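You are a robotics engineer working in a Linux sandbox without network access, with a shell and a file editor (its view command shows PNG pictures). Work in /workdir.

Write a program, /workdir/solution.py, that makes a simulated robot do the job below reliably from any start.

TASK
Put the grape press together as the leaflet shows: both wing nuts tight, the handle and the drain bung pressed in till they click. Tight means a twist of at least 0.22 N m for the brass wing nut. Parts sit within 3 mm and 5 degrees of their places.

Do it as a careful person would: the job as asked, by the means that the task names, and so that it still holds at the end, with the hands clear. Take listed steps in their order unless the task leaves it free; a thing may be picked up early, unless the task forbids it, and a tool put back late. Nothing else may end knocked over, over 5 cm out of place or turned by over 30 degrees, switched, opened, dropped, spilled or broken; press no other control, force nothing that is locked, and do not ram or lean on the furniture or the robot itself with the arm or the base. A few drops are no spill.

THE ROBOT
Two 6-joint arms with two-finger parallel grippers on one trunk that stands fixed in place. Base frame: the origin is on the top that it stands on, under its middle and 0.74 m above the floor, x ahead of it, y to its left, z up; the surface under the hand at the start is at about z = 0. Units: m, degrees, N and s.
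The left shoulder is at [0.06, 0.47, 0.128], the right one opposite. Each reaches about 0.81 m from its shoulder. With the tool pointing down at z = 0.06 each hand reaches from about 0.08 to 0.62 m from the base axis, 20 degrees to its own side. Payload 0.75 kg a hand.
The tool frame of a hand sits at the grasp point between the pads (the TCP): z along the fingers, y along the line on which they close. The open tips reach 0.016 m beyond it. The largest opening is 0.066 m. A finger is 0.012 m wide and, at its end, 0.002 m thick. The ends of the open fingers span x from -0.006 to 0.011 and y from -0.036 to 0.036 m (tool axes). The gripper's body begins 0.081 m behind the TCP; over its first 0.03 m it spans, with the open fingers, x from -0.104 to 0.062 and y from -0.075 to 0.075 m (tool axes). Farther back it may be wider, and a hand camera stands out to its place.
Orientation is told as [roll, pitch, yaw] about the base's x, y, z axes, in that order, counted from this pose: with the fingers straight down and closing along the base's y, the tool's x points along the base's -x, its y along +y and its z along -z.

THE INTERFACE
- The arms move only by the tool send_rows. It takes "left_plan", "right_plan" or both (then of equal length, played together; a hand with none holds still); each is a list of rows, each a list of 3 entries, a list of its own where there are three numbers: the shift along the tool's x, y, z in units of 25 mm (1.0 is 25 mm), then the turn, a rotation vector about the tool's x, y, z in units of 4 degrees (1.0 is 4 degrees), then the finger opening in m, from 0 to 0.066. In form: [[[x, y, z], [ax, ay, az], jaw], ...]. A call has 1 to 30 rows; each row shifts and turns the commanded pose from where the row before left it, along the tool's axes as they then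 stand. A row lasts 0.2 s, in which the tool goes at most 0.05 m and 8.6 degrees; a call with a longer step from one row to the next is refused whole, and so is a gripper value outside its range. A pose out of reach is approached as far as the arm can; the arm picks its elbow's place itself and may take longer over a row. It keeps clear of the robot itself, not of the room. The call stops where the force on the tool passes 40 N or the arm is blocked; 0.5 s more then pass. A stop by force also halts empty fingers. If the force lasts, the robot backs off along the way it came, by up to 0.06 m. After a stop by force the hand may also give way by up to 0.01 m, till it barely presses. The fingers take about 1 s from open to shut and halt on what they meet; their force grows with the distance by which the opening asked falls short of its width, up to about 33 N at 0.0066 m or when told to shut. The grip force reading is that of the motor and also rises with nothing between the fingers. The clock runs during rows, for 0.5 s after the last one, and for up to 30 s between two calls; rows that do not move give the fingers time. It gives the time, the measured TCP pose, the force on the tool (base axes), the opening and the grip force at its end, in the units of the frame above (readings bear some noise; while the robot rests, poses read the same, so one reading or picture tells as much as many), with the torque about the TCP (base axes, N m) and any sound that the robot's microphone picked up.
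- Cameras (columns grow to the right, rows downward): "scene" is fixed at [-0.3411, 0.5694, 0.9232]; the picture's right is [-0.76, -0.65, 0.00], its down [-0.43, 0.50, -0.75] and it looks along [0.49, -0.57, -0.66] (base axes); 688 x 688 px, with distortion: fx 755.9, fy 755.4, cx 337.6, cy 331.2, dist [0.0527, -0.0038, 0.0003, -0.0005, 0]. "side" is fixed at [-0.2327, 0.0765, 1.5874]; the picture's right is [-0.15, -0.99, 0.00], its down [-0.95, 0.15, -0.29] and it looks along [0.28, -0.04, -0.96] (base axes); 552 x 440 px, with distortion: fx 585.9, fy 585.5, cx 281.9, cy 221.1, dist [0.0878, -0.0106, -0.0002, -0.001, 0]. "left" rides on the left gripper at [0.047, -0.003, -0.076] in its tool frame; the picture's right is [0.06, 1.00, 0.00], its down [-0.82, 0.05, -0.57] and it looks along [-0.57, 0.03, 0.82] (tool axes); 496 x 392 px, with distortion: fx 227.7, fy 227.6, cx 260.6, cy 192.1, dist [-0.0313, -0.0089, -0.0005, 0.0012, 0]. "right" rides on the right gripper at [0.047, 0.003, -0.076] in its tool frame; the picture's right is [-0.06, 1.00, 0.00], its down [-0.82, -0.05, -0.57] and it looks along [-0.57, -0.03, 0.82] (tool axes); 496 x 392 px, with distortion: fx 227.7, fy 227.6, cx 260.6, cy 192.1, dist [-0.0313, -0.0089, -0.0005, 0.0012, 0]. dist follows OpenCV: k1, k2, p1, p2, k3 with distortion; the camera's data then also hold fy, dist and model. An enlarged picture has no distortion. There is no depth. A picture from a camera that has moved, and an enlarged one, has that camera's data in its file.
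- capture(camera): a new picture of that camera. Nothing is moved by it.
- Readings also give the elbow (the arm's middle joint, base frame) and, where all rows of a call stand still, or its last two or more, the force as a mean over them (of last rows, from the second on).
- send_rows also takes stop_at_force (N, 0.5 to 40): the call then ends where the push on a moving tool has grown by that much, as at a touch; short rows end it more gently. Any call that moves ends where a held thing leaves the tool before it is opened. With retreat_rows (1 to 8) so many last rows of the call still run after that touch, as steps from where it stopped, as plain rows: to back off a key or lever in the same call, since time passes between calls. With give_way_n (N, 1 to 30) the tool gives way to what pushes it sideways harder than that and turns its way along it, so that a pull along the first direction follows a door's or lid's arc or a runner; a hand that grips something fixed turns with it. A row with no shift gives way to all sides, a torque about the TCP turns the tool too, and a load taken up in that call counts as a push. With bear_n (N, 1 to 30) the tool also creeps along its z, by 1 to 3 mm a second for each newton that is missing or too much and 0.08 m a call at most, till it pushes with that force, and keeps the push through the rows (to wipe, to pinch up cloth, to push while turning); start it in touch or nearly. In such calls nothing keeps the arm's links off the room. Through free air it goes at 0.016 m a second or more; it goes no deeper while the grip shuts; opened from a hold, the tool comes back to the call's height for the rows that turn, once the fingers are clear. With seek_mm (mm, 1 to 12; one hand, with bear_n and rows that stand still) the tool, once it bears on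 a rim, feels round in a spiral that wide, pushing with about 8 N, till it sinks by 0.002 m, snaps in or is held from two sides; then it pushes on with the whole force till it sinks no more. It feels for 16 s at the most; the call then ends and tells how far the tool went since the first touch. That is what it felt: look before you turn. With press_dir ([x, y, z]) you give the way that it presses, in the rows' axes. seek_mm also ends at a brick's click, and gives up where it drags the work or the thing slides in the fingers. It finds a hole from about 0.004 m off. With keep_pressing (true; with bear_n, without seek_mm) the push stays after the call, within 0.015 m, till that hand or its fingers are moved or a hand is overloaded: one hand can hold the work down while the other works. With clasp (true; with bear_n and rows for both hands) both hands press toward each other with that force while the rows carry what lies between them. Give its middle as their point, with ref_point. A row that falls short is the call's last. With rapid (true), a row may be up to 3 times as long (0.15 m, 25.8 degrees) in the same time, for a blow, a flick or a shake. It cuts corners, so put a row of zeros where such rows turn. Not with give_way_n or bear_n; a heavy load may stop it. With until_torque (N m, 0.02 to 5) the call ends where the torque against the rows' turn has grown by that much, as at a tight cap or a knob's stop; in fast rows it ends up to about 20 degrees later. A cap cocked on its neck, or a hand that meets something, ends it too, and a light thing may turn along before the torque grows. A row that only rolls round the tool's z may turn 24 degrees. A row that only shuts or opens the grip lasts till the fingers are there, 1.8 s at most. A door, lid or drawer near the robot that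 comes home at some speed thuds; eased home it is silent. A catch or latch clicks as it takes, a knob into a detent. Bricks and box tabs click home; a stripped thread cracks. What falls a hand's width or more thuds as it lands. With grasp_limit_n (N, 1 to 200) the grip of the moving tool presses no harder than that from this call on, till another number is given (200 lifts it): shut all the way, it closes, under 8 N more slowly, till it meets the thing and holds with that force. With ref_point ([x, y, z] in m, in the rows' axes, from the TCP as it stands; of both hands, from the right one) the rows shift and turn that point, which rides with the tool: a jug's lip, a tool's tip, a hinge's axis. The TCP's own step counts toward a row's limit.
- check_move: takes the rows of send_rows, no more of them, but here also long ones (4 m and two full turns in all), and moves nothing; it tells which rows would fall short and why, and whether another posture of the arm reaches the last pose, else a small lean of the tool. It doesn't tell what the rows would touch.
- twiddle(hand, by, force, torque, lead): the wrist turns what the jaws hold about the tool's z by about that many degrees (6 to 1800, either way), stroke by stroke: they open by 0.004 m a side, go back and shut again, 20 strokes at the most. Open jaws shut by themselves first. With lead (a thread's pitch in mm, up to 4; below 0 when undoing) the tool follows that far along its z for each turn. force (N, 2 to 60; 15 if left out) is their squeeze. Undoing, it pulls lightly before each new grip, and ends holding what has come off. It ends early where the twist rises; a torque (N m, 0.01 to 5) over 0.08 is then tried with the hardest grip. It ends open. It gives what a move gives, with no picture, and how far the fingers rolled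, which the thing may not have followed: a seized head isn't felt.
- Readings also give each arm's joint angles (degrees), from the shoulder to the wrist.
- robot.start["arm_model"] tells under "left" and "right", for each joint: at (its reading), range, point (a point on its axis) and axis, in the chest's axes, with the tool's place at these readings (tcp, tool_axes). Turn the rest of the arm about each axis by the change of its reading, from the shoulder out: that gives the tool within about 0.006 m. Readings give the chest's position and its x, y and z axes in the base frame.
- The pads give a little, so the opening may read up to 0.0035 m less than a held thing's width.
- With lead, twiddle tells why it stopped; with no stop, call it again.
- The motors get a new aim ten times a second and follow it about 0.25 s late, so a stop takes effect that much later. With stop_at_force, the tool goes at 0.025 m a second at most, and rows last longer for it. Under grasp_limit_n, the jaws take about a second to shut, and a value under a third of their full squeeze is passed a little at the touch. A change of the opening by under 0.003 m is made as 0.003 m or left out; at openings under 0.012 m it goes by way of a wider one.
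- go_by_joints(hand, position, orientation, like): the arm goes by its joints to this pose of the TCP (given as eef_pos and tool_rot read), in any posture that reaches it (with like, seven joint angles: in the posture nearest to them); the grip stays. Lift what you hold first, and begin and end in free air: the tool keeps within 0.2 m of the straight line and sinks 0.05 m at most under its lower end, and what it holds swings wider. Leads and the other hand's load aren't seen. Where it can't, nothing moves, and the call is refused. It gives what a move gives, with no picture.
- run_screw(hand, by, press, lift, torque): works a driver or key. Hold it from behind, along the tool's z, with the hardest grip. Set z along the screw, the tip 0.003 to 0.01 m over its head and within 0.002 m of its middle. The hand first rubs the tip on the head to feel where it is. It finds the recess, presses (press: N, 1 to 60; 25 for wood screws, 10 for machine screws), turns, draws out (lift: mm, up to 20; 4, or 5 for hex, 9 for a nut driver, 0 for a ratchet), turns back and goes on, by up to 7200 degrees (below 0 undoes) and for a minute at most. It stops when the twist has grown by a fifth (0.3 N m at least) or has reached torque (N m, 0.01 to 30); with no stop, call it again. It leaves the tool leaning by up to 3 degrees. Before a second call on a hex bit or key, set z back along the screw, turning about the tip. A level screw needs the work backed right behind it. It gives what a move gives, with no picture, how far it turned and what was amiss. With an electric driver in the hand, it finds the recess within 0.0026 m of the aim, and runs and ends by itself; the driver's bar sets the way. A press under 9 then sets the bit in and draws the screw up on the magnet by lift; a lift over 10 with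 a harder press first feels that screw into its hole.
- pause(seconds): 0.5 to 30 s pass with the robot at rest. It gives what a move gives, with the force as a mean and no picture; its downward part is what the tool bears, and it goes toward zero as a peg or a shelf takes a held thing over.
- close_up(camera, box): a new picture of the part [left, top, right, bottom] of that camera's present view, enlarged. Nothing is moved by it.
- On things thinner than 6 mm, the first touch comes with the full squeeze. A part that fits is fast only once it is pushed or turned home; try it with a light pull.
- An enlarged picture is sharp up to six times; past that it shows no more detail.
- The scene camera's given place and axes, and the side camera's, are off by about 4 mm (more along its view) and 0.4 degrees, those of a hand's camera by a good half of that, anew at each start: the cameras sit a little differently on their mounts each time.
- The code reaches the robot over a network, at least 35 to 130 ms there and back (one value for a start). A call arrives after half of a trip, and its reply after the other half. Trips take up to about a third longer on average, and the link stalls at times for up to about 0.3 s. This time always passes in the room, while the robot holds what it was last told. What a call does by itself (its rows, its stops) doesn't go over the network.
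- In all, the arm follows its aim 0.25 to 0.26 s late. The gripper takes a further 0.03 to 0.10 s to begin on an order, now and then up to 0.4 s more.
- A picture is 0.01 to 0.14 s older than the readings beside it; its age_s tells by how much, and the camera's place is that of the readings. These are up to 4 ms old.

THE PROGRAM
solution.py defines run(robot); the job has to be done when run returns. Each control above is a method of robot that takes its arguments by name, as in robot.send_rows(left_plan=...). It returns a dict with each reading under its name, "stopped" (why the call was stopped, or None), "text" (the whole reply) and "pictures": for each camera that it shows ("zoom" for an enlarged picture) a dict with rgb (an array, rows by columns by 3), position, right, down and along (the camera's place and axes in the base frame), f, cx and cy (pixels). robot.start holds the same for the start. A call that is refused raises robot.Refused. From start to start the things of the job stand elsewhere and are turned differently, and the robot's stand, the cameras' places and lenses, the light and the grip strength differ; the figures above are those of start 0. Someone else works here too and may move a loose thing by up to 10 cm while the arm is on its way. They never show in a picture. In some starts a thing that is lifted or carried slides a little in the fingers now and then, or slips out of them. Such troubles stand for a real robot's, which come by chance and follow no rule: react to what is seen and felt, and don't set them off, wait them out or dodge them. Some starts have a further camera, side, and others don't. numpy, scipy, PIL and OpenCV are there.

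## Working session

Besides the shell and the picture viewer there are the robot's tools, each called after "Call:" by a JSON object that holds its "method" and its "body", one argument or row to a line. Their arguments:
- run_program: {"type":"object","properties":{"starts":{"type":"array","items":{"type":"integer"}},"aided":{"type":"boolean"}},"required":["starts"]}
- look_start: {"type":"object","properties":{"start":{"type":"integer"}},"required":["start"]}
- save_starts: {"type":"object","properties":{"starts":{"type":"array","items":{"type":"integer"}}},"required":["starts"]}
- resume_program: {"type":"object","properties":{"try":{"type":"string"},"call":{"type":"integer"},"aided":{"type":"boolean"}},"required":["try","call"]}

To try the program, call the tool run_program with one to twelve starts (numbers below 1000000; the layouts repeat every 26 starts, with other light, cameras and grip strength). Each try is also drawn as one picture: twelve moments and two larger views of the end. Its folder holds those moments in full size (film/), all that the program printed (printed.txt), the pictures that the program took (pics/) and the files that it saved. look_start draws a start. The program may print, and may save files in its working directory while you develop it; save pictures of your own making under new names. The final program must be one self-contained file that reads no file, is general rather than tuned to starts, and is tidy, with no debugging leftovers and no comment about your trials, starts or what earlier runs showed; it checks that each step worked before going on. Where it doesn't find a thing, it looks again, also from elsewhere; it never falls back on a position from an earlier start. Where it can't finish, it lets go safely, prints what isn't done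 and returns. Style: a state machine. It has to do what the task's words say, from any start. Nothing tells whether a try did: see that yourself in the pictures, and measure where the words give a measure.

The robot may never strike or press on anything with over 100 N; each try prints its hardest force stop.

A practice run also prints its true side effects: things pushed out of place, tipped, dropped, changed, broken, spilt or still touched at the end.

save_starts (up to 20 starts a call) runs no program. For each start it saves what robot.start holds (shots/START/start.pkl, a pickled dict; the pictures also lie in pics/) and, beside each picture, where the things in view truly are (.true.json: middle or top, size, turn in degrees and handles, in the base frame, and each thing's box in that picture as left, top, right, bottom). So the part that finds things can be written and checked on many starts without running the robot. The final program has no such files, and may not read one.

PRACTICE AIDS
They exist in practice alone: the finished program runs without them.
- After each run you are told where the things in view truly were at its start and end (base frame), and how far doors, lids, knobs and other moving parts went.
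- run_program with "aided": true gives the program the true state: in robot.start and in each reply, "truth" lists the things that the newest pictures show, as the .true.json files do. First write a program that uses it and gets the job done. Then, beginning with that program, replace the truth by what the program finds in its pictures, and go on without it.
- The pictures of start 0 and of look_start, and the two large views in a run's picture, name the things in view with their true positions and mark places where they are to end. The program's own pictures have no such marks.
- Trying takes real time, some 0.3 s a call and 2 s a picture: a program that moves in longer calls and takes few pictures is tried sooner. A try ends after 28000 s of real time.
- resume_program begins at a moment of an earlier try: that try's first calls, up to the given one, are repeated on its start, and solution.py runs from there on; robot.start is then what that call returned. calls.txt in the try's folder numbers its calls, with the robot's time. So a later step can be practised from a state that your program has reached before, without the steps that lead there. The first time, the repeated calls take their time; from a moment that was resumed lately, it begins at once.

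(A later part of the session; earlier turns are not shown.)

```bash
cd /workdir && cat src/c_parts.py hooks.py x_all.py build.py; cat sb lg
```

```text
# ---------------------------------------------------------------- the parts (sizes in mm)

POST_Y, SLOT_RADIUS, DECK_Z = 94.0, 58.0, 30.1
SLEEVE_Z, SHOULDER_Z, STUD_Z = 62.0, 158.3, 188.0
DRAIN_X, SPOUT_Z = -106.0, 21.7
SLOT_ANGLES = [(15 + 30 * k) * DEG for k in range(12)]
STAVE_LENGTH, SLOT_FLOOR_Z, RACK_FLOOR_Z = 115.7, 12.0, 8.0
BAR_Z, SPINDLE_Z, SQUARE_Z = 39.0, 73.0, 87.0
POCKETS = [(x, y) for x in (-46, 0, 46) for y in (-26, 26)]
PINCH, TIP = np.array([3.0, 0, 10.0]), np.array([2.2, 0, 16.0])
X, Y, Z = np.eye(3)


class Grip:
    """The tool's pose in a part's frame, with the part's width there and the opening that clears it.

    `cost` rates the grip, and `fits` tells whether it is firm enough to fit the part with, or only to carry it.
    """

    def __init__(self, point, closing, along, tilt, width, opening, cost=0.0, fits=True, pinch=PINCH):
        axes = np.stack([np.cross(closing, along), closing, along], 1) @ rot_y(-tilt * DEG)
        self.T = pose(np.asarray(point) * MM, axes) @ pose(-pinch * MM)
        self.width, self.opening, self.cost, self.fits = width * MM, opening * MM, cost, fits
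        self.release, self.mass = min(self.opening, self.width + 9 * MM), 0.0


def presses(height, x=0):
    """Ways to set the shut fingertips on a part's top."""
    return [Grip((x, 0, height), closing, -Z, tilt, 0, 0, abs(tilt) / 30, pinch=TIP)
            for closing in (X, Y) for tilt in (-15, -8, 0, 8, 15, 25)]


class Kind:
    """A sort of thing: its looks, its bulk, the poses it rests in and the ways to hold it.

    `turns` tells how often it looks the same in one turn about its z axis; 0 stands for round.
    It is set down in the pose `set_down`, from which it settles into the first of its `rests`.
    """

    def __init__(self, name, pieces, solids, turns, rests=(np.eye(4),), mass=0.0, centre_z=0.0, grips=(),
                 set_down=None, presses=()):
        self.name, self.mesh, self.solids, self.turns, self.rests = name, in_mm(*pieces), solids, turns, rests
        self.mass, self.centre, self.grips, self.presses = mass, Z * centre_z * MM, grips, presses
        for grip in grips:
            grip.mass = mass
        self.set_down = rests[0] if set_down is None else set_down
        a, b = (self.mesh.corners[self.mesh.edges[:, k]] for k in (0, 1))
        points = np.vstack([np.linspace(u, v, 2 + int(norm(v - u) / 0.007)) for u, v in zip(a, b)])
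        points = points[np.argsort(-np.linalg.norm(points - self.centre, axis=1))]
        points = points[np.unique(np.round(points / 0.007), axis=0, return_index=True)[1]]
        self.balls = np.column_stack([points, np.zeros(len(points))])
        self.radius = float(np.linalg.norm(points - self.centre, axis=1).max())

    def alike(self, T):
        """The poses that cannot be told from T."""
        count = self.turns or 24
        if not self.turns and abs(T[2, 2]) < 0.7:
            T = T @ flat_pose(0, 0, math.atan2(T[2, 1], T[2, 0]))
        return [T @ flat_pose(0, 0, 2 * math.pi * k / count) for k in range(count)]


def around(count):
    return [rot_z(2 * math.pi * k / count) @ X for k in range(count)]


def base_kind():
    pieces = [lathe([(81.5, 0), (81.5, 20.2), (79.5, 20.2), (79.5, 7.2), (60, 7.2), (60, 0)], RED, 48, closed=True),
              lathe([(72.8, 5), (72.8, DECK_Z)], RED, 12),
              block(43, 32, 0, SPOUT_Z, RED).moved((-100.5, 0, 0)),
              hole(circle(5.1, SPOUT_Z, 16) + (DRAIN_X, 0, 0), RED)]
    slot = hole(oblong(12.1, 23.2, DECK_Z) + (SLOT_RADIUS, 0, 0), RED)
    pieces += [slot.moved(R=rot_z(a)) for a in SLOT_ANGLES]
    solids = [tube(81.5, 0, 21), tube(72, 0, DECK_Z), box(43, 32, 0, SPOUT_Z, (-100.5, 0)), box(37, 261, 0, 12)]
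    for side in (1, -1):
        post = joined(lathe([(9.7, 5), (9.7, SLEEVE_Z)], RED, 16), lathe([(6, 57), (6, SHOULDER_Z)], STEEL, 16),
                      lathe([(4, 155), (4, STUD_Z - 1), (3, STUD_Z)], STEEL, 16))
        pieces += [post.moved((0, side * POST_Y, 0)), block(37, 60.6, 0, 11.3, RED).moved((0, side * 100.3, 0))]
        solids += [tube(r, 0, z, at=(0, side * POST_Y)) for r, z in ((9.7, SLEEVE_Z), (6, SHOULDER_Z), (4, STUD_Z))]
    return Kind("base", pieces, solids, 1)


def stave_kind():
    grips = [Grip((0, 0, STAVE_LENGTH - 8), closing, -Z, tilt, width, width + 14, cost + abs(tilt - 8) / 40)
             for closing, width, cost in ((X, 12, 0), (Y, 23, 0.4)) for tilt in (-8, 0, 8, 16, 24, 32)]
    grips += [Grip((0, 0, STAVE_LENGTH - depth), closing, -Z, tilt, width, width + 14, 0.5, False, PINCH + 2 * Z)
              for closing, width in ((X, 12), (Y, 23)) for tilt, depth in ((50, 12), (70, 25), (90, 35), (-60, 20))]
    rings = [oblong(9.2, 20.2, 0, 0.05), oblong(12, 23, 2.2, 1.4), oblong(12, 23, STAVE_LENGTH - 1.4, 1.4),
             oblong(9.2, 20.2, STAVE_LENGTH, 0.05)]
    lying = pose((-58 * MM, 0, 6 * MM), rot_y(90 * DEG)), pose((0, 58 * MM, 11.5 * MM), rot_x(90 * DEG))
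    return Kind("stave", [loft(rings, OAK)], [box(12, 23, 0, STAVE_LENGTH)], 2, (np.eye(4), *lying),
                mass=0.025, centre_z=STAVE_LENGTH / 2, grips=grips, presses=presses(STAVE_LENGTH))


def rack_kind(full):
    pieces = [block(136, 97, 0, RACK_FLOOR_Z, OAK)] + [block(29.7, 36.8, 4, 28, OAK).moved((*at, 0)) for at in POCKETS]
    if full:
        pieces += [block(12, 23, RACK_FLOOR_Z, RACK_FLOOR_Z + STAVE_LENGTH, OAK, 1.5).moved((*at, 0)) for at in POCKETS]
    return Kind("rack", pieces, [box(136, 97, 0, RACK_FLOOR_Z), box(122, 89, 0, 28)], 2, centre_z=40 if full else 14)


def hoop_kind():
    pieces = [lathe([(69.5, 0), (69.5, 16), (66, 16), (66, 0)], BLACK, 48, closed=True)]
    for side in (1, -1):
        pieces += [block(40, 26, 0, 16, BLACK).moved((side * 88, 0, 0)), hole(circle(6.7, 16, 16) + (side * POST_Y, 0, 0), BLACK)]
    grips = [Grip((87, 0, 14), closing, -Z, tilt, 42, 56, abs(tilt - 5) / 40) for closing in (X, -X) for tilt in (0, 15, 30, 42)]
    return Kind("eared hoop", pieces, [tube(69.5, 0, 16, 66), box(40, 26, 0, 16, (88, 0)), box(40, 26, 0, 16, (-88, 0))],
                2, mass=0.15, centre_z=8, grips=grips, presses=presses(16, 106))


def top_kind():
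    pieces = [lathe([(69.5, 0), (69.5, 19), (54.6, 19), (54.6, 16), (66, 16), (66, 0)], TIN, 48, closed=True)]
    grips = [Grip((62, 0, 18), closing, -Z, tilt, 15, 31, abs(tilt - 10) / 40) for closing in (X, -X) for tilt in (0, 12, 24)]
    return Kind("top hoop", pieces, [tube(69.5, 0, 19, 66), tube(69.5, 16, 19, 54.6)], 0,
                mass=0.12, centre_z=12, grips=grips, presses=presses(19, 62))


def follower_kind():
    pieces = [lathe([(47.5, 0), (50.5, 3), (50.5, 14)], OAK, 48), lathe([(15, 5), (15, 83.6)], OAK),
              lathe([(11, 80), (11, 84)], STEEL)]
    grips = [Grip((0, 0, 73), Y, -Z, tilt, 30, 46, abs(tilt - 8) / 40) for tilt in (-10, 0, 10, 20, 30, 40)]
    return Kind("follower", pieces, [tube(50.5, 0, 14), tube(15, 0, 84)], 0, mass=0.12, centre_z=25, grips=grips,
                presses=presses(84))


def beam_kind():
    pieces = [block(220, 26, BAR_Z, BAR_Z + 16, RED), lathe([(17, 35), (17, 59), (14.5, 62)], RED),
              lathe([(7.5, 0), (7.5, SPINDLE_Z)], STEEL, 16), block(10, 10, 60, SQUARE_Z, STEEL)]
    pieces += [hole(circle(4.4, BAR_Z + 16, 16) + (side * POST_Y, 0, 0), RED) for side in (1, -1)]
    grips = [Grip((0, 0, 50), Y, -Z, tilt, 34, 52, abs(tilt - 10) / 40, False) for tilt in (-10, 0, 10, 20, 30, 40)]
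    grips += [Grip((0, 0, SPINDLE_Z + 9.4 + abs(tilt) / 13), X, -Z, tilt, 10, 26, abs(tilt - 5) / 40)
              for tilt in (-10, 0, 10, 20, 30, 40, 50)]
    return Kind("beam", pieces, [box(220, 26, BAR_Z, BAR_Z + 16), tube(17, 35, 62), tube(8, 0, SQUARE_Z)], 2,
                (np.eye(4), pose(Z * 12 * MM)), mass=0.3, centre_z=46, grips=grips, presses=presses(BAR_Z + 16, 72))


def nut_kind():
    wing = [(8.5, 1), (16, 4.1), (20.3, 13), (19.4, 21.1), (12.9, 22.1), (8.5, 10.9)]
    wing = loft([np.array([(x, y, z) for x, z in wing]) for y in (2.2, -2.2)], BRASS)
    pieces = [lathe([(9.3, 0), (9.3, 11)], BRASS), hole(circle(4.2, 11, 12), BRASS), wing, wing.moved(R=rot_z(math.pi))]
    grips = [Grip((0, 0, 13), X, -Z, tilt, 40.4, 54, abs(tilt) / 4, pinch=7 * Z) for tilt in (0, 4, -4)]
    grips += [Grip((0, 0, 15), X, -Z, tilt, 40.4, 56, tilt / 30, False) for tilt in (15, 30)]
    grips += [Grip((0, 0, 7.5), Y, -Z, tilt, 18.6, 30, 0.5, False, PINCH + 3.5 * Z) for tilt in (0, 20)]
    return Kind("wing nut", pieces, [tube(9.3, 0, 11), box(40.4, 4.4, 3, 22)], 2, mass=0.03, centre_z=9, grips=grips)


def handle_kind():
    barrel = lathe([(5.3, 8), (8.2, 20), (9.2, 44.1), (7.2, 52.3), (3.1, 54.3)], OAK, 16)
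    pieces = [loft([oblong(23.8, 23.8, 0), oblong(23.8, 23.8, 27.8), oblong(20.2, 20.2, 30)], BLACK),
              hole(oblong(10.5, 10.5, 0), BLACK).moved(R=rot_x(math.pi))]
    pieces += [barrel.moved((0, 0, 19.8), rot_y(side * 90 * DEG)) for side in (1, -1)]
    grips = [Grip((0, 0, 14), Y, -Z, tilt, 24, 40, abs(tilt - 5) / 40) for tilt in (-10, 0, 10, 20, 30)]
    grips += [Grip((end * 30, 0, 19.8), rot_x(roll * DEG) @ Z * end * side, rot_x(roll * DEG) @ -Y, tilt * side, 16.8, 26,
                   abs(tilt) / 60, False, PINCH + 2.5 * Z)
              for end in (1, -1) for side in (1, -1) for roll, tilt in ((20, 0), (18, 12), (0, 0), (0, 25))]
    edge = Y * 12 * MM
    return Kind("handle", pieces, [box(24, 24, 0, 30), box(108, 17, 11, 29)], 2,
                (np.eye(4), pose((0, 18 * MM, 12 * MM), rot_x(90 * DEG))), mass=0.08, centre_z=18, grips=grips,
                set_down=pose(-edge, rot_x(18 * DEG)) @ pose(edge), presses=presses(30))


def bung_kind():
    pieces = [lathe([(9, 12), (9, 30), (7, 32)], OAK), lathe([(4, 0), (5, 2.2), (5, 14)], OAK, 16)]
    grips = [Grip((0, 0, 25), Y, -Z, tilt, 18, 34, abs(tilt - 45) / 40, True, PINCH + 3.5 * Z) for tilt in (-55, -45, 35, 45, 55, 62)]
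    grips += [Grip((0, 0, 22), Y, -Z, tilt, 18, 32, 0.3, False, PINCH + 2 * Z) for tilt in (-90, 90, 115)]
    return Kind("bung", pieces, [tube(9, 12, 32), tube(5, 0, 12)], 0,
                (pose((-20 * MM, 0, 9 * MM), rot_y(90 * DEG)),), mass=0.005, centre_z=20, grips=grips,
                presses=presses(32))


def cradle_kind():
    pieces = [block(164, 52, 0, 6, OAK)]
    for x in (66, -66):
        pieces += [block(20, 44, 3, 48, OAK).moved((x, 0, 0))] + [block(20, 8, 45, 54, OAK).moved((x, y, 0)) for y in (18, -18)]
    return Kind("cradle", pieces, [box(164, 52, 0, 6), box(20, 44, 0, 54, (66, 0)), box(20, 44, 0, 54, (-66, 0))], 2, centre_z=20)


def leaflet_kind():
    slope = pose(R=rot_y(28 * DEG))
    return Kind("leaflet", [block(2, 421, 0, 292, PAPER).moved(R=slope[:3, :3])],
                [box(40, 431, 0, 297, (15, 0)).moved(slope), box(160, 431, 0, 30, (80, 0))], 1, centre_z=100)


BASE, STAVE, RACK, FULL_RACK, HOOP, TOP = base_kind(), stave_kind(), rack_kind(False), rack_kind(True), hoop_kind(), top_kind()
FOLLOWER, BEAM, NUT, HANDLE, BUNG, CRADLE = follower_kind(), beam_kind(), nut_kind(), handle_kind(), bung_kind(), cradle_kind()
LEAFLET = leaflet_kind()
BLOCK = Kind("block", [block(40, 40, 0, 20, OAK), hole(circle(5.3, 20, 16), OAK)], [box(40, 40, 0, 20)], 4, centre_z=10)


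class Seat:
    """A place in the press: the part's pose in the base's frame, and the heights over it at which the part may catch.

    Where a part is not put all the way down in one go, the first stretch ends at the height `free`.
    """

    def __init__(self, name, kind, x, y, z, yaw, gates, free=None):
        self.name, self.kind, self.T = name, kind, flat_pose(x * MM, y * MM, yaw, z * MM)
        self.slide = 0.0 if free is None else (free - z) * MM
        self.gates = [(gate - z) * MM - self.slide for gate in gates]
        self.clicks = kind in (HANDLE, BUNG)
        self.lift = self.gates[0] + (5 if kind is NUT else 8) * MM


STAVE_TOP_Z, BEAM_Z = SLOT_FLOOR_Z + STAVE_LENGTH, SHOULDER_Z - BAR_Z
SLOTS = [Seat(f"stave {k + 1}", STAVE, SLOT_RADIUS * math.cos(a), SLOT_RADIUS * math.sin(a), SLOT_FLOOR_Z, a, [DECK_Z])
         for k, a in enumerate(np.take(SLOT_ANGLES, [2, 3, 8, 9, 1, 4, 7, 10, 0, 5, 6, 11]))]
HOOP_SEAT = Seat("eared hoop", HOOP, 0, 0, SLEEVE_Z, 90 * DEG, [STUD_Z, SHOULDER_Z, STAVE_TOP_Z], STAVE_TOP_Z - 5)
TOP_SEAT = Seat("top hoop", TOP, 0, 0, STAVE_TOP_Z - 16, 0, [STAVE_TOP_Z], STAVE_TOP_Z - 8)
FOLLOWER_SEAT = Seat("follower", FOLLOWER, 0, 0, DECK_Z, 0, [STAVE_TOP_Z + 3])
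BEAM_SEAT = Seat("beam", BEAM, 0, 0, BEAM_Z, 90 * DEG, [STUD_Z - BAR_Z - 0.5])
NUT_SEATS = [Seat(f"{hand} wing nut", NUT, 0, side * POST_Y, SHOULDER_Z + 16.5, 0, [STUD_Z], STUD_Z - 6.5)
             for hand, side in zip(HANDS, (1, -1))]
HANDLE_SEAT = Seat("handle", HANDLE, 0, 0, BEAM_Z + SPINDLE_Z, 90 * DEG, [BEAM_Z + SQUARE_Z])
BUNG_SEAT = Seat("bung", BUNG, DRAIN_X, 0, SPOUT_Z - 9.7, 0, [SPOUT_Z])


class Thing:
    """One thing on the bench, in a hand or in the press."""

    def __init__(self, kind, T):
        self.kind, self.T, self.seat, self.checked = kind, T, None, None
        self.failures = Counter()

    @property
    def centre(self):
        return place(self.T, self.kind.centre)

    def solids(self, T=None):
        return [solid.moved(self.T if T is None else T) for solid in self.kind.solids]

# ---- dev hooks
import pickle,time,sys,types,io,os,traceback,glob
np.set_printoptions(precision=2,suppress=True,linewidth=220)
class DEV: f=None; calls=0; t=0; n=0; pics=True; first=0
def f6(v): return '[%s|%s]'%(' '.join('%.1f'%x for x in v[:3]*1e3),' '.join('%.1f'%x for x in v[3:]/DEG))
def LOG(*a):
    if DEV.f: print('%d %.0f'%(DEV.calls,DEV.t),*[('%.2f'%x if isinstance(x,float) else x) for x in a],file=DEV.f,flush=True)
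def raw(p): return dict(rgb=p.rgb,f=p.f[0],fy=p.f[1],cx=p.centre[0],cy=p.centre[1],camera=p.camera,hand=p.arm.hand if p.arm else None,reading=p.reading,width=p.width,white=p.white,**({} if p.dist is None else dict(dist=p.dist)))
def SHOW(tag,view,*placed):
    if not (DEV.f and DEV.pics): return
    pic=view.picture; im=(255*(pic.rgb/255.)**.7).astype(np.uint8).copy()
    for (m,T),col in zip(placed,[(0,255,255),(0,255,0),(255,0,255)]*9):
        o=view.outline(m,T,spacing=4.)
        for u in np.round(view.pixels(T,o.points)).astype(int): cv2.circle(im,(int(u[0]),int(u[1])),0,col,-1)
    os.makedirs('v',exist_ok=True); name='v/%04d_%s'%(DEV.calls,tag.replace(' ','_'))
    cv2.imwrite(name+'.jpg',im[...,::-1],[cv2.IMWRITE_JPEG_QUALITY,92])
    np.savez(name+'.npz',cam=inverse(view.to_camera),Ts=[T for m,T in placed],f=pic.f,c=pic.centre,dist=[] if pic.dist is None else pic.dist,white=pic.white,width=pic.width or 0,
             tool=pic.arm.forward(pic.reading+pic.arm.offsets) if pic.arm else np.eye(4),jpg=cv2.imencode('.jpg',pic.rgb,[cv2.IMWRITE_JPEG_QUALITY,97,cv2.IMWRITE_JPEG_SAMPLING_FACTOR,cv2.IMWRITE_JPEG_SAMPLING_FACTOR_444])[1])
class Proxy:
    def __init__(self,r): self.r=r; self.start=r.start; self.Refused=r.Refused
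    def __getattr__(self,n):
        f=getattr(self.r,n)
        def g(**k):
            DEV.calls+=1; out=f(**k); DEV.t=out.get('t',DEV.t)
            txt=out.get('text','')
            snd=[l for l in txt.split('\n') if 'sound' in l.lower() or 'microphone' in l.lower() or 'heard' in l.lower()]
            if out.get('stopped') or snd or n in('twiddle',): LOG('!!',n,str(out.get('stopped')).replace('the force on the tool passed its limit at','F').replace('(the readings are from after the stop)','').replace('the commanded pose is now the measured one','cmd=meas')[:230],snd,[out[h+'_joint angles'][3] for h in HANDS], txt[:400].replace('\n',' / ') if n=='twiddle' else '')
            odd=[l for l in txt.split('\n') if l and not l.startswith(('t:','left_','right_','chest','heard','stopped','stops so far')) and 'joints allow' not in l]
            if odd and n not in('capture','close_up'): LOG('??',n,[l[:260] for l in odd])
            return out
        return g
def _kinds(): return {n:v for n,v in globals().items() if isinstance(v,Kind)}
def SAVE(obj,tag):
    if not DEV.f: return
    K={id(v):('k',n) for n,v in _kinds().items()}
    for n,v in _kinds().items():
        K[id(v.mesh)]=('m',n)
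        for i,g in enumerate(v.grips): K[id(g)]=('g',n,i)
    for i,v in enumerate(SEATS): K[id(v)]=('s',i)
    class P(pickle.Pickler):
        def persistent_id(s,o):
            if isinstance(o,Proxy): return ('r',0)
            if isinstance(o,type) and globals().get(o.__name__) is o and o.__module__==Kind.__module__: return ('c',o.__name__)
            return K.get(id(o))
    os.makedirs('s',exist_ok=True)
    f=os.path.abspath('s/%04d_%s.pkl'%(DEV.calls,tag.replace(' ','_')))
    P(open(f,'wb')).dump(obj); r=max((a.reply for a in obj.arms),key=lambda r:r['t'])
    open('states.txt','a').write('%s %.2f %.4f\n'%(os.path.basename(f),r['t'],r['left_eef_pos'][0]+r['right_eef_pos'][1]))
def RESTORE(path,robot):
    class U(pickle.Unpickler):
        def persistent_load(s,p): return robot if p[0]=='r' else SEATS[p[1]] if p[0]=='s' else globals()[p[1]].grips[p[2]] if p[0]=='g' else globals()[p[1]].mesh if p[0]=='m' else globals()[p[1]]
    DEV.calls=int(os.path.basename(path)[:4])
    return U(open(path,'rb')).load()
def begin(robot):
    DEV.f=open('log.txt','w'); cv2.setNumThreads(1); return Proxy(robot)
def RESUME(robot):
    """the saved state whose time is nearest to robot.start's"""
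    t=robot.start['t']; best=None
    for d0,l in [(os.path.dirname(p),l) for p in sorted(glob.glob('/workdir/runs/*/states.txt')) for l in open(p)]:
        f,tt,w=l.split(); f=d0+'/s/'+f
        d=abs(float(tt)-t)+100*abs(float(w)-robot.start['left_eef_pos'][0]-robot.start['right_eef_pos'][1])
        if os.path.exists(f) and (best is None or d<=best[0]): best=(d,f)
    LOG('resume',best); c=RESTORE(best[1],robot)
    for a in c.arms: a.robot=robot
    return c
def SNAP(c,tag):
    if not DEV.f: return
    os.makedirs('v',exist_ok=True); a=c.arm
    ims=[a.photo().rgb]+[c.fixed_photo(n).rgb for n in c.fixed_cameras[:1]]
    for k,im in enumerate(ims): cv2.imwrite('v/%04d_snap_%s%d.jpg'%(DEV.calls,tag,k),(255*(im/255.)**.7).astype(np.uint8)[...,::-1])
    LOG('snap',tag,a.hand,a.tool[:3,3],'w',a.width*1e3)
def KEEP(c,thing,near):
    if not DEV.f: return
    r=[(a.reply,a.lens) for a in c.arms]; pics=c.pictures; c.pictures=[]; c.kept=[raw(p) for p in pics]
    for a in c.arms: a.reply={k:v for k,v in a.reply.items() if k!='pictures'}
    SAVE(c,'search'); c.pictures=pics; c.kept=None
def drive(robot,seats=None,limit=4000):
    robot=begin(robot); c=Job(robot); t0=time.process_time()
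    if seats: SEATS[:]=seats
    try:
        while c.state!='done' and DEV.t<limit:
            if c.state=='stop' and c.open_seats() and c.calibration:
                LOG('SKIP',c.seat.name); print('SKIP',c.seat.name); SAVE(c,'skip')
                if c.held: break
                c.lost=[]; c.finished.append(c.open_seats()[0]); c.setbacks=0; c.state='choose'
            c.step()
    except Exception: LOG(traceback.format_exc()); print('CRASH',traceback.format_exc()[-150:])
    LOG('END',len(c.finished),'cpu',time.process_time()-t0); print('END',len(c.finished),'t %.0f'%DEV.t)

def run(robot): drive(robot)
import glob,sys,re
def text(): return ''.join(open(f).read() for f in sorted(glob.glob('/workdir/src/*.py')))
if __name__=='__main__':
    t=text(); hooks=open('/workdir/hooks.py').read()
    open('/workdir/core.py','w').write(t+hooks)
    if len(sys.argv)>1:
        if sys.argv[1]=='final': out=''.join(l for l in t.splitlines(True) if not l.rstrip().endswith('#D'))
        else: out=t+hooks+open(sys.argv[1]).read()
        open('/workdir/solution.py','w').write(out)
#!/bin/bash
# sb RUN n_before [max] [width]: context of setbacks
grep -v '^  ' /workdir/runs/$1/log.txt | sed -e 's/ sd \[[^]]*\]//' -e 's/np.float64//g' | grep -B${2:-4} -m${3:-3} SETBACK | cut -c1-${4:-170}
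#!/bin/bash
grep -v '^  ' /workdir/runs/$1/log.txt | sed -e 's/ sd \[[^]]*\]//' | cut -c1-${2:-110}
```

```bash
cd /workdir && cat src/g_find.py; grep -n "^def \|^class \|    def " src/a_geom.py src/d_vision.py; sed -n '/^def find_pose/,$p' src/d_vision.py; cat tmp/p3.py
```

```text
# ---------------------------------------------------------------- finding things on the bench

CELL = 0.004
BENCH = np.array([(-0.075, -0.76), (0.66, 0.76)])


def seen_from_above(mesh, rest):
    """A mesh at rest as small masks, one for each material and height: +1 on it, -0.7 around it."""
    tri = place(rest, mesh.corners)[mesh.faces]
    reach = math.ceil(np.hypot(tri[..., 0], tri[..., 1]).max() / CELL) + 4
    x, y = (np.mgrid[-reach:reach + 1, -reach:reach + 1] + 0.01) * CELL
    top, material = np.full(x.shape, -1.0), np.zeros(x.shape, int)
    for corners, made_of in zip(tri, mesh.material):
        a, b, c = corners
        area = (b[0] - a[0]) * (c[1] - a[1]) - (b[1] - a[1]) * (c[0] - a[0])
        if area > 1e-9:
            w = [((u[0] - x) * (v[1] - y) - (u[1] - y) * (v[0] - x)) / area for u, v in ((b, c), (c, a), (a, b))]
            z = w[0] * a[2] + w[1] * b[2] + w[2] * c[2]
            hit = (np.minimum.reduce(w) >= 0) & (z > top)
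            top[hit], material[hit] = z[hit], made_of
    away, nearest = distance_transform_edt(top < 0, return_indices=True)
    storey = max(0.012, top.max() / 8)
    level, material = np.round(top / storey)[tuple(nearest)], material[tuple(nearest)]
    inside, around = (away == 0) & (material != STEEL), (away > 1.5) & (away < 3.2)
    weight = inside / inside.sum() - 0.7 * around / around.sum()
    groups = {(m, h) for m, h in zip(material[inside].tolist(), level[inside].tolist())}
    return [(m, h * storey, np.float32(weight * ((material == m) & (level == h)))) for m, h in sorted(groups)]


class Survey:
    """Colour maps of a part of the bench, put together from several views, and the things that they show."""

    def __init__(self, views, area=BENCH):
        low, high = np.maximum(area[0], BENCH[0]), np.minimum(area[1], BENCH[1])
        self.grid = np.stack(np.meshgrid(*map(np.arange, low, high, (CELL, CELL)), indexing="ij"), -1)
        self.views = views
        self.masks = [np.ones(view.picture.size[::-1], np.float32) for view in views]

    def explain(self, mesh, T):
        """Leaves the pixels of a known thing out of the maps."""
        for view, mask in zip(self.views, self.masks):
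            tri = triangles_in_view([(mesh, view.to_camera @ T)])
            tri = tri[(tri[..., 2] > 0.02).all(1)]
            shape = np.zeros(mask.shape, np.uint8)
            for corners in np.round(view.picture.pixels(tri)).astype(np.int32):
                cv2.fillConvexPoly(shape, corners, 1)
            reach = 1 + 2 * math.ceil(min(2 * MM * view.scale(T[:3, 3]), 12))
            mask[cv2.dilate(shape, np.ones((reach, reach))) > 0] = 0

    def layer(self, material, z):
        points = np.concatenate([self.grid, np.full(self.grid.shape[:2] + (1,), z)], 2)
        total, count = 0.0, 0.02
        for view, mask in zip(self.views, self.masks):
            uv, weight = view.sight(points)
            fresh = cv2.remap(mask, uv, None, cv2.INTER_NEAREST)
            total = total + weight * fresh * cv2.remap(view.picture.likeness(material), uv, None, cv2.INTER_LINEAR)
            count = count + weight * (0.1 + 0.9 * fresh)
        return np.float32(total / count)

    def places(self, kind, rest, count):
        """The best few (score, pose) pairs for a kind of thing in one of its resting poses."""
        period = 2 * math.pi / max(1, kind.turns if rest[2, 2] > 0.9 else 1)
        steps = 1 if rest[2, 2] > 0.9 and not kind.turns else math.ceil(period * max(kind.radius, 0.02) / 0.012)
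        yaws = np.arange(-24, 25, 4) * DEG if kind is LEAFLET else np.arange(steps) * period / steps
        masks, scores = [(self.layer(material, z), mask) for material, z, mask in seen_from_above(kind.mesh, rest)], []
        size = len(masks[0][1])
        for yaw in yaws:
            M = cv2.getRotationMatrix2D(((size - 1) / 2,) * 2, yaw / DEG, 1)
            scores.append(sum(cv2.filter2D(layer, -1, cv2.warpAffine(mask, M, (size, size)),
                                           borderType=cv2.BORDER_REPLICATE) for layer, mask in masks))
        best, which, found = np.max(scores, 0), np.argmax(scores, 0), []
        for _ in range(count):
            cell = np.unravel_index(np.argmax(best), best.shape)
            found.append((float(best[cell]), flat_pose(*self.grid[cell], yaws[which[cell]]) @ rest))
            best[np.linalg.norm(self.grid - self.grid[cell], axis=2) < max(0.025, 0.6 * kind.radius)] = -1
        return found

    def check(self, kind, T, looks=3):
        """Fits the edges of a thing in the views that show it best; gives the share found and the pose."""
        points = place(T, kind.balls[None, ::3, :3])
        weights = [view.sight(points)[1].mean() for view in self.views]
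        views = [self.views[k] for k in np.argsort(weights)[::-1][:looks] if weights[k] > 0]
        doubt = max(4, 40 * kind.radius)
        cov = about(spread((doubt, doubt, 0.5), (0.3, 0.3, max(2, 0.3 / kind.radius))), T[:3, 3] - place(T, kind.centre))
        starts = [T] if T[2, 2] > 0.9 else [T, spun(T, place(T, kind.centre), math.pi)]
        results = [(0.0, T)]
        for start in starts if views else ():
            fits = [find_pose(kind.mesh, start, cov, [view], 1, 400) for view in views]
            shares = np.array([fit.share * min(1.0, fit.count / 25) for fit in fits])
            nudge = shares ** 3 @ [offset(start, fit.T) for fit in fits] / max((shares ** 3).sum(), 1e-9)
            results.append((float(shares.mean()), nudged(start, nudge)))
        return max(results, key=lambda result: result[0])

    def find(self, kind, tries=5):
        """The likeliest place of a thing, as a score from 0 to 1 and a pose."""
        seeds = sorted((seed for rest in kind.rests for seed in self.places(kind, rest, tries)), key=lambda seed: -seed[0])
        found = [(0.0, None)]
        for score, T in seeds[:tries]:
            if score > max(0.2, 0.7 * seeds[0][0]):
                share, T = self.check(kind, T)
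                found.append((math.sqrt(score * share), T))
        return max(found, key=lambda pair: pair[0])


# ---------------------------------------------------------------- calibration

class Calibration:
    """Joint offsets and camera mounts of both arms and the base's pose, from sightings of the base."""

    ARM_SPREAD = np.r_[np.array([1.0, 0.7, 0.7, 2.5, 1.5, 2.5]) * DEG, [2 * MM] * 3, [0.25 * DEG] * 3]

    def __init__(self, arms, base):
        self.arms, self.first, self.base = arms, base, base
        self.stiffness = np.diag(np.r_[self.ARM_SPREAD, self.ARM_SPREAD, 8 * MM, 8 * MM, 0.5 * MM, 1.5 * DEG] ** -2.0)
        self.x, self.cov = np.zeros(28), np.linalg.inv(self.stiffness)
        self.sightings = []

    def slopes(self, arm, reading):
        """How the base's apparent misplacement changes with the unknowns."""
        q, J = reading + arm.offsets, np.zeros((6, 28))
        axes, first = arm.forward(q)[:3, :3], 12 * self.arms.index(arm)
        J[:, first:first + 6] = arm.jacobian(q, self.base[:3, 3])
        J[:3, first + 6:first + 9] = J[3:, first + 9:first + 12] = axes
        J[:3, first + 9:first + 12] = np.cross(axes.T, self.base[:3, 3] - arm.camera(reading)[:3, 3]).T
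        J[[0, 1, 2, 5], [24, 25, 26, 27]] = -1
        return J

    def doubt(self, arm, reading):
        J = self.slopes(arm, reading)
        return J @ self.cov @ J.T

    def add_fingers(self, arm, pictures):
        """Places a camera on its hand by the fingertips that it sees."""
        views = [View(picture, arm.nominal_mount) for picture in pictures]
        cov = about(spread(2, 0.25), -arm.nominal_mount[:3, 3])
        fit = fit_pose(finger_edges(), np.eye(4), cov, views, widths=(6, 4, 3, 2, 1.5, 1, 0.7, 0.6))
        if fit.share > 0.45:
            self.sightings.append((arm, None, inverse(arm.nominal_mount) @ fit.T, np.linalg.inv(spread(0.35, 0.5))))
            self.solve()

    def add(self, arm, reading, fit):
        seen = inverse(arm.camera(reading)) @ fit.T
        self.sightings.append((arm, reading, seen, np.linalg.inv(fit.cov + spread((0.15, 0.15, 0.4), 0.1))))
        self.solve()

    def misfit(self, arm, reading, seen):
        if reading is not None:
            return self.slopes(arm, reading), offset(self.base, arm.camera(reading) @ seen)
        J, first = np.zeros((6, 28)), 12 * self.arms.index(arm) + 6
        J[:, first:first + 6] = np.eye(6)
        J[:3, first + 3:first + 6] = np.cross(np.eye(3), -arm.mount[:3, 3]).T
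        return J, offset(np.eye(4), arm.mount @ seen)

    def solve(self):
        for round_ in range(5):
            H, g = self.stiffness.copy(), self.stiffness @ self.x
            for arm, reading, seen, weight in self.sightings:
                J, miss = self.misfit(arm, reading, seen)
                weight = weight / (1 + (miss @ weight @ miss / 12 if round_ > 1 else 0))
                H, g = H + J.T @ weight @ J, g + J.T @ weight @ miss
            self.cov = np.linalg.inv(H)
            self.x = self.x - self.cov @ g
            for arm, values in zip(self.arms, self.x[:24].reshape(2, 12)):
                arm.offsets, arm.mount_error = values[:6], values[6:]
            self.base = nudged(self.first, np.r_[self.x[24:27], 0, 0, self.x[27]])


def viewpoints(arm, target, distances, slants=(0, 20, 40), aside=-13 * DEG):
    """Postures from which the hand camera has the target between the open fingers."""
    toward, found = rot_y(aside), []
    for slant in slants:
        for bearing in np.arange(0, 360, 45) if slant else (0,):
            for spin in np.arange(0, 360, 30):
                R = rot_z(bearing * DEG) @ rot_y(slant * DEG) @ rot_z(spin * DEG) @ FINGERS_DOWN
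                for distance in distances:
                    T = pose(target - R[:, 2] * distance, R @ toward.T) @ pose(-arm.mount[:3, 3])
                    found += [q for q in arm.postures(T) if q[4] > 20 * DEG and abs(q[3]) < 80 * DEG and q[2] > 50 * DEG]
    return found


def travel_time(arm, a, b):
    d = offset(arm.forward(a), arm.forward(b))
    return max(norm(d[:3]) / 0.16, np.abs(a - b).max() / (37 * DEG))
src/a_geom.py:27:def rot_x(a):
src/a_geom.py:32:def rot_y(a):
src/a_geom.py:37:def rot_z(a):
src/a_geom.py:42:def turn(w):
src/a_geom.py:52:def turn_vector(R):
src/a_geom.py:56:def pose(p=(0, 0, 0), R=None):
src/a_geom.py:64:def flat_pose(x, y, yaw=0.0, z=0.0):
src/a_geom.py:68:def inverse(T):
src/a_geom.py:72:def place(T, points):
src/a_geom.py:76:def nudged(T, v):
src/a_geom.py:81:def offset(A, B):
src/a_geom.py:86:def shifted(T, d):
src/a_geom.py:90:def raised(T, dz):
src/a_geom.py:94:def spun(T, point, angle):
src/a_geom.py:99:def yaw_of(T):
src/a_geom.py:103:def tilt_of(T):
src/a_geom.py:107:def wrap(a, period=2 * math.pi):
src/a_geom.py:111:def norm(v):
src/a_geom.py:115:def unit(v):
src/d_vision.py:4:class Picture:
src/d_vision.py:7:    def __init__(self, data, camera=None, white=None):
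src/d_vision.py:23:    def _table_colour(self):
src/d_vision.py:35:    def grain(self, blur):
src/d_vision.py:46:    def likeness(self, material):
src/d_vision.py:51:    def pixels(self, points):
src/d_vision.py:63:    def project(self, points):
src/d_vision.py:66:    def inside(self, uv, border=0.0):
src/d_vision.py:70:def triangles_in_view(placed):
src/d_vision.py:80:def hidden(points, tri, gap=0.5 * MM):
src/d_vision.py:100:class Outline:
src/d_vision.py:103:    def __init__(self, picture, mesh, T, tri, spacing=4.0, limit=700):
src/d_vision.py:135:    def __len__(self):
src/d_vision.py:139:def soft(x):
src/d_vision.py:143:def likeness(log, material):
src/d_vision.py:161:def suits(log, materials):
src/d_vision.py:170:def edge_profiles(picture, outline, uv, reach):
src/d_vision.py:188:def edge_candidates(picture, outline, uv, reach, count=4):
src/d_vision.py:199:class View:
src/d_vision.py:202:    def __init__(self, picture, camera, blockers=()):
src/d_vision.py:207:    def sight(self, points):
src/d_vision.py:221:    def outline(self, mesh, T, **options):
src/d_vision.py:225:    def pixels(self, T, points):
src/d_vision.py:228:    def scale(self, point):
src/d_vision.py:233:class Fit:
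src/d_vision.py:236:    def __init__(self, T, cov=None, share=0.0, count=0):
src/d_vision.py:240:def spread(shift, angle):
src/d_vision.py:245:def about(cov, lever):
src/d_vision.py:252:def turned(cov, R):
src/d_vision.py:257:def fit_pose(mesh, prior, cov, views, start=None, widths=(3, 2, 1.2, 0.8, 0.6)):
src/d_vision.py:289:def pose_scores(mesh, T, nudges, views, blur):
src/d_vision.py:309:def find_pose(mesh, prior, cov, views, tries=3, samples=1500):
def find_pose(mesh, prior, cov, views, tries=3, samples=1500):
    """Searches the prior's spread for the mesh, and fits it from the most promising poses."""
    values, axes = np.linalg.eigh(cov)
    draws = np.random.default_rng(0).uniform(-2.5, 2.5, (samples, 6))
    draws[0] = 0
    nudges = draws * np.sqrt(np.maximum(values, 0)) @ axes.T
    reach = max(view.scale(prior[:3, 3]) for view in views) * math.sqrt(np.linalg.eigvalsh(cov[:3, :3])[-1])
    blur = 1.5 if reach < 8 else 3.0 if reach < 25 else 5.0
    scores = pose_scores(mesh, prior, nudges, views, blur) - 0.002 * (draws ** 2).sum(1)
    corners = place(pose(R=prior[:3, :3]), mesh.corners[::max(1, len(mesh.corners) // 12)])
    apart = 1.5 * blur / max(view.scale(prior[:3, 3]) for view in views)
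    fits = [fit_pose(mesh, prior, cov, views)] if tries > 1 else []
    for _ in range(tries):
        best = nudges[np.argmax(scores)]
        fits.append(fit_pose(mesh, prior, cov, views, nudged(prior, best), (1.3 * blur, blur, 1.5, 1.0, 0.8, 0.6)))
        d = nudges - best
        scores[np.linalg.norm(d[:, None, :3] + np.cross(d[:, None, 3:], corners), axis=2).max(1) < apart] = -1
    stiffness = np.linalg.inv(cov)
    return max(fits, key=lambda f: f.share * min(1.0, f.count / 30)
               - 0.002 * offset(prior, f.T) @ stiffness @ offset(prior, f.T))

from dev import *
import core,time
for s in [int(a) for a in sys.argv[1:]] or LAY:
    c=found_cell(s); t=time.time(); out=[]
    while c.open_seats() and len(out)<30:
        t0=time.time()
        try: c.choose()
        except Setback as e:
            out.append('FAIL '+str(e)); th=c.plan.thing; th.seat=c.seat; th.T=c.base.T@c.seat.T; c.finished.append(c.seat); continue
        p=c.plan; p.thing.T=p.rest if p.rest is not None else raised(p.leave.T,-c.seat.slide); p.thing.seat=c.seat if p.rest is None else None
        if p.rest is not None: out.append('[relay %s %s%d %.1f (%.2f,%.2f) %.0fs]'%(p.thing.kind.name,p.arm.hand[0],p.thing.kind.grips.index(p.grip),p.cost,*p.leave.T[:2,3],time.time()-t0))
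        else:
            c.finished.append(c.seat)
            if c.seat.kind is not STAVE or p.cost>3.5: out.append('%s %s%d %.1f'%(c.seat.name[:4],p.arm.hand[0],p.thing.kind.grips.index(p.grip),p.cost))
    print(s,'%.0fs'%(time.time()-t),' | '.join(out),flush=True)
```

```bash
cd /workdir && cat > tmp/shares.py <<'E'
import re,sys,glob,collections,numpy as np
D=collections.defaultdict(list)
for run in sys.argv[1:]:
  for f in glob.glob(f'/workdir/runs/{run}*/log.txt'):
    for l in open(f):
        m=re.match(r'\d+ \d+ (refit|hold) ([a-z ]+) \[(.*)\] ([\d.]+) (\d+)',l)
        if m: D[m[1],m[2]].append((float(m[4]),int(m[5])))
for k,v in sorted(D.items()):
    v=np.array(v); print(k,len(v),'share',np.percentile(v[:,0],[0,5,25,50,75,100]).round(2),'count',np.percentile(v[:,1],[0,5,50]).round())
E
./py tmp/shares.py 036; ./lg 036_start43 150 | grep -n -A40 "== left wing" | head -70
```

```text
('hold', 'beam') 40 share [0.5  0.51 0.53 0.6  0.64 0.81] count [144. 147. 650.]
('hold', 'bung') 8 share [0.29 0.4  0.71 0.77 0.82 0.89] count [156. 167. 220.]
('hold', 'eared hoop') 63 share [0.08 0.09 0.13 0.44 0.56 0.67] count [342. 411. 514.]
('hold', 'follower') 12 share [0.48 0.48 0.5  0.54 0.55 0.61] count [477. 479. 485.]
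('hold', 'handle') 30 share [0.48 0.48 0.5  0.53 0.56 0.64] count [264. 266. 425.]
('hold', 'stave') 139 share [0.47 0.52 0.57 0.6  0.64 0.76] count [320. 385. 422.]
('hold', 'top hoop') 14 share [0.39 0.44 0.46 0.49 0.57 0.71] count [168. 182. 432.]
('hold', 'wing nut') 107 share [0.42 0.48 0.57 0.58 0.63 0.81] count [438. 454. 461.]
('refit', 'beam') 28 share [0.   0.02 0.25 0.61 0.67 0.75] count [  0. 133. 628.]
('refit', 'bung') 18 share [0.02 0.6  0.74 0.75 0.78 0.83] count [246. 263. 280.]
('refit', 'eared hoop') 11 share [0.34 0.34 0.43 0.44 0.58 0.68] count [274. 311. 621.]
('refit', 'follower') 11 share [0.06 0.31 0.56 0.61 0.64 0.65] count [413. 417. 505.]
('refit', 'handle') 33 share [0.11 0.36 0.54 0.57 0.58 0.66] count [358. 366. 442.]
('refit', 'stave') 182 share [0.4  0.52 0.57 0.6  0.65 0.77] count [226. 286. 400.]
('refit', 'top hoop') 10 share [0.42 0.42 0.45 0.53 0.56 0.58] count [539. 556. 642.]
('refit', 'wing nut') 112 share [0.   0.01 0.58 0.64 0.68 0.76] count [  0. 145. 658.]
247:477 886 == left wing nut left grip 2 4.10 [ 0.19 -0.08 -0.  ] [0.29 0.09 0.18]
248-481 902 refit wing nut [-0.4 2.3 -0.8|-0.7 -0.1 -0.8] 0.60 491
249-482 906 at [-0.1 1.1 -2.0|0.2 0.2 -0.0] q [-78.12  50.76  49.87   3.26  80.91  59.82]
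250-486 912 shut [-0.5 0.0 -0.7|-0.1 0.1 -0.1] 39.40 33.00
251-490 923 hold wing nut [-2.2 0.2 1.5|0.5 0.6 -0.1] 0.59 503 w 39.40
252-492 925 base [0.8 -0.5 -1.8|0.2 -0.5 0.1] 0.60 321
253-495 929 over [0.8 -0.4 12.7|-0.2 -0.1 -0.3]
254-496 931 gate [0.1 -0.1 -4.4|-0.0 0.1 0.2]
255-497 931 hold wing nut [0.7 -0.0 -0.1|0.1 2.8 0.0] 0.57 519 w 39.40
256-503 941 refit wing nut [-0.0 0.1 -0.9|-0.1 -0.5 -5.0] 0.35 652
257-503 941 nut [-1.5 -0.8 6.9|-0.1 -0.5 -0.0]
258-506 949 rolled 179 twist 0.05 [-4.6  7.5 -8.5] w 16.80 q3 73.07
259-509 952 refit wing nut [-0.5 0.2 -0.6|-0.3 -0.3 -1.3] 0.26 676
260-509 952 SETBACK screw left wing nut the wing nut is not where it was ['refit']
261-513 956 snap recover left [0.29 0.09 0.25] w 61.80
262-527 978 search wing nut 0.00 None near [0.29 0.09 0.19]
263-555 1019 search wing nut 0.00 None near [0.29 0.09 0.19]
264-555 1019 SETBACK search left wing nut the wing nut is not to be found []
265-559 1022 snap recover right [ 0.3  -0.44  0.39] w 65.80
266-574 1044 search wing nut 0.00 None near [0.29 0.09 0.19]
267-602 1086 search wing nut 0.00 None near [0.29 0.09 0.19]
268-602 1086 SETBACK search left wing nut the wing nut is not to be found []
269-606 1090 snap recover right [ 0.3  -0.44  0.39] w 65.80
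270-621 1112 search wing nut 0.00 None near [0.29 0.09 0.19]
271-649 1151 search wing nut 0.00 None near [0.29 0.09 0.19]
272-649 1151 SETBACK search left wing nut the wing nut is not to be found []
273-649 1151 SKIP left wing nut
274-649 1151 share [('r', 0, np.float64(0.2))]
275-649 1151 == right wing nut right grip 0 0.18 [ 0.35 -0.39 -0.  ] [ 0.29 -0.09  0.18]
276-651 1156 refit wing nut [0.2 -3.4 -0.2|-0.6 0.0 1.0] 0.68 492
277-653 1160 at [-0.1 0.8 -0.0|-0.0 -0.0 -0.1] q [ 14.95   4.15 128.6   -0.8   47.44 102.53]
278-656 1164 shut [0.1 0.5 0.3|0.1 -0.1 -0.2] 39.40 33.40
279-659 1172 hold wing nut [0.5 0.1 0.5|0.2 0.6 0.1] 0.63 521 w 39.40
280-661 1175 base [-1.5 -0.2 -0.1|-0.1 0.2 0.1] 0.60 491
281-664 1179 over [0.5 0.3 9.3|-0.0 -0.1 0.0]
282-665 1181 gate [-0.4 -0.5 -4.5|0.0 -0.0 -0.0]
283-666 1181 hold wing nut [0.1 0.1 -0.3|-0.4 -0.3 -0.0] 0.67 515 w 39.40
284-672 1191 refit wing nut [-0.1 0.1 -2.6|0.5 0.6 -0.2] 0.69 652
285-672 1191 nut [-1.2 -0.6 6.6|0.5 0.6 -0.0]
286-676 1200 rolled 179 twist 0.10 [2.6 3.8 1.4] w 39.40 q3 72.91
287-679 1204 refit wing nut [0.1 -0.0 -0.9|1.1 1.2 -1.5] 0.69 663
```

```bash
cd /workdir && grep -c "hold eared hoop" runs/036*/log.txt; for r in 26 27 29 32 34 35 39 43; do echo "--$r"; ./lg 036_start$r 130 | grep -B3 -A2 -m1 "hold eared hoop .*\] 0\.[012]"; done; ./lg 036_start34 140 | grep -A40 "== eared" | head -48
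```

```text
runs/036_start26/log.txt:0
runs/036_start27/log.txt:5
runs/036_start29/log.txt:6
runs/036_start32/log.txt:12
runs/036_start34/log.txt:4
runs/036_start35/log.txt:0
runs/036_start39/log.txt:26
runs/036_start43/log.txt:10
--26
--27
--29
--32
--34
--35
--39
619 1097 refit eared hoop [6.0 5.0 -2.5|0.0 1.3 1.2] 0.66 700
621 1101 at [5.6 2.3 3.6|0.4 -0.9 0.7] q [-46.62  18.81 111.55  39.87  36.94 -80.17]
625 1106 shut [0.4 0.9 0.2|0.1 0.1 0.0] 42.10 32.30
628 1112 hold eared hoop [7.3 1.9 7.1|-5.5 -0.8 4.7] 0.10 572 w 42.40
628 1112 hold eared hoop [-6.2 -2.2 1.1|8.3 11.6 -4.6] 0.14 514 w 42.40
628 1112 SETBACK insert eared hoop the eared hoop has slipped ['see_hold']
--43
365 666 == eared hoop left grip 3 4.34 [0.41 0.11 0.  ] [ 0.3  -0.1   0.12]
368 674 refit eared hoop [2.4 -1.3 1.0|-0.2 -0.3 -0.2] 0.68 700
370 678 at [-1.5 1.6 0.3|0.1 0.2 -0.2] q [ -56.51   18.28  119.41   64.34   42.97 -115.7 ]
373 682 shut [-0.3 0.4 -0.4|0.3 0.0 0.0] 42.10 32.80
376 688 hold eared hoop [-1.6 -0.4 -1.3|0.4 -0.1 -0.4] 0.67 427 w 42.10
378 690 base [0.3 0.2 0.2|-0.0 0.0 -0.0] 0.35 29
381 694 over [-0.7 0.4 67.1|0.2 0.1 -0.1]
382 696 gate [-0.6 0.3 -3.9|0.3 0.0 -0.3]
383 696 hold eared hoop [0.0 -0.0 0.1|-0.1 -0.0 -0.0] 0.67 429 w 42.10
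384 698 above 36 [0.0 0.2 36.1|0.5 -0.0 -0.1]
385 700 gate [-0.7 -0.3 -5.2|0.2 -0.1 -0.4]
386 700 hold eared hoop [0.3 -0.1 -0.4|0.2 0.1 0.1] 0.61 411 w 42.10
387 702 above 5 [-0.6 0.6 7.1|0.4 0.1 -0.2]
388 704 gate [-0.3 0.7 -4.3|0.4 -0.1 -0.3]
389 704 hold eared hoop [-0.2 0.0 0.2|-0.1 -0.1 -0.1] 0.60 386 w 42.10
393 709 refit eared hoop [3.9 -0.3 5.1|3.8 -0.3 0.3] 0.35 274
393 709 seated [3.9 -0.3 5.1|3.8 -0.3 0.3] high 12.37 False
393 709 SETBACK press eared hoop no way to press the eared hoop []
397 713 snap recover left [ 0.24 -0.01  0.21] w 59.20
397 713 share [('r', 0, 99)]
397 713 SETBACK choose eared hoop no way to fit the eared hoop []
401 721 snap recover left [ 0.21 -0.01  0.24] w 66.00
401 721 share [('r', 0, 99)]
401 721 SETBACK choose eared hoop no way to fit the eared hoop []
404 727 snap recover left [ 0.21 -0.01  0.24] w 66.00
404 727 share [('r', 0, 99)]
404 727 SETBACK choose eared hoop no way to fit the eared hoop []
407 732 snap recover left [ 0.21 -0.01  0.24] w 66.00
407 732 share [('r', 0, 99)]
407 732 SETBACK choose eared hoop no way to fit the eared hoop []
410 738 snap recover left [ 0.21 -0.01  0.24] w 66.00
410 738 share [('r', 0, 99)]
410 738 SETBACK choose eared hoop no way to fit the eared hoop []
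413 744 snap recover left [ 0.21 -0.01  0.24] w 66.00
413 744 share [('r', 0, 99)]
413 744 SETBACK choose eared hoop no way to fit the eared hoop []
416 750 snap recover left [ 0.21 -0.01  0.24] w 66.00
416 750 share [('r', 0, 99)]
416 750 SETBACK choose eared hoop no way to fit the eared hoop []
419 756 snap recover left [ 0.21 -0.01  0.24] w 66.00
419 756 share [('r', 0, 99)]
```

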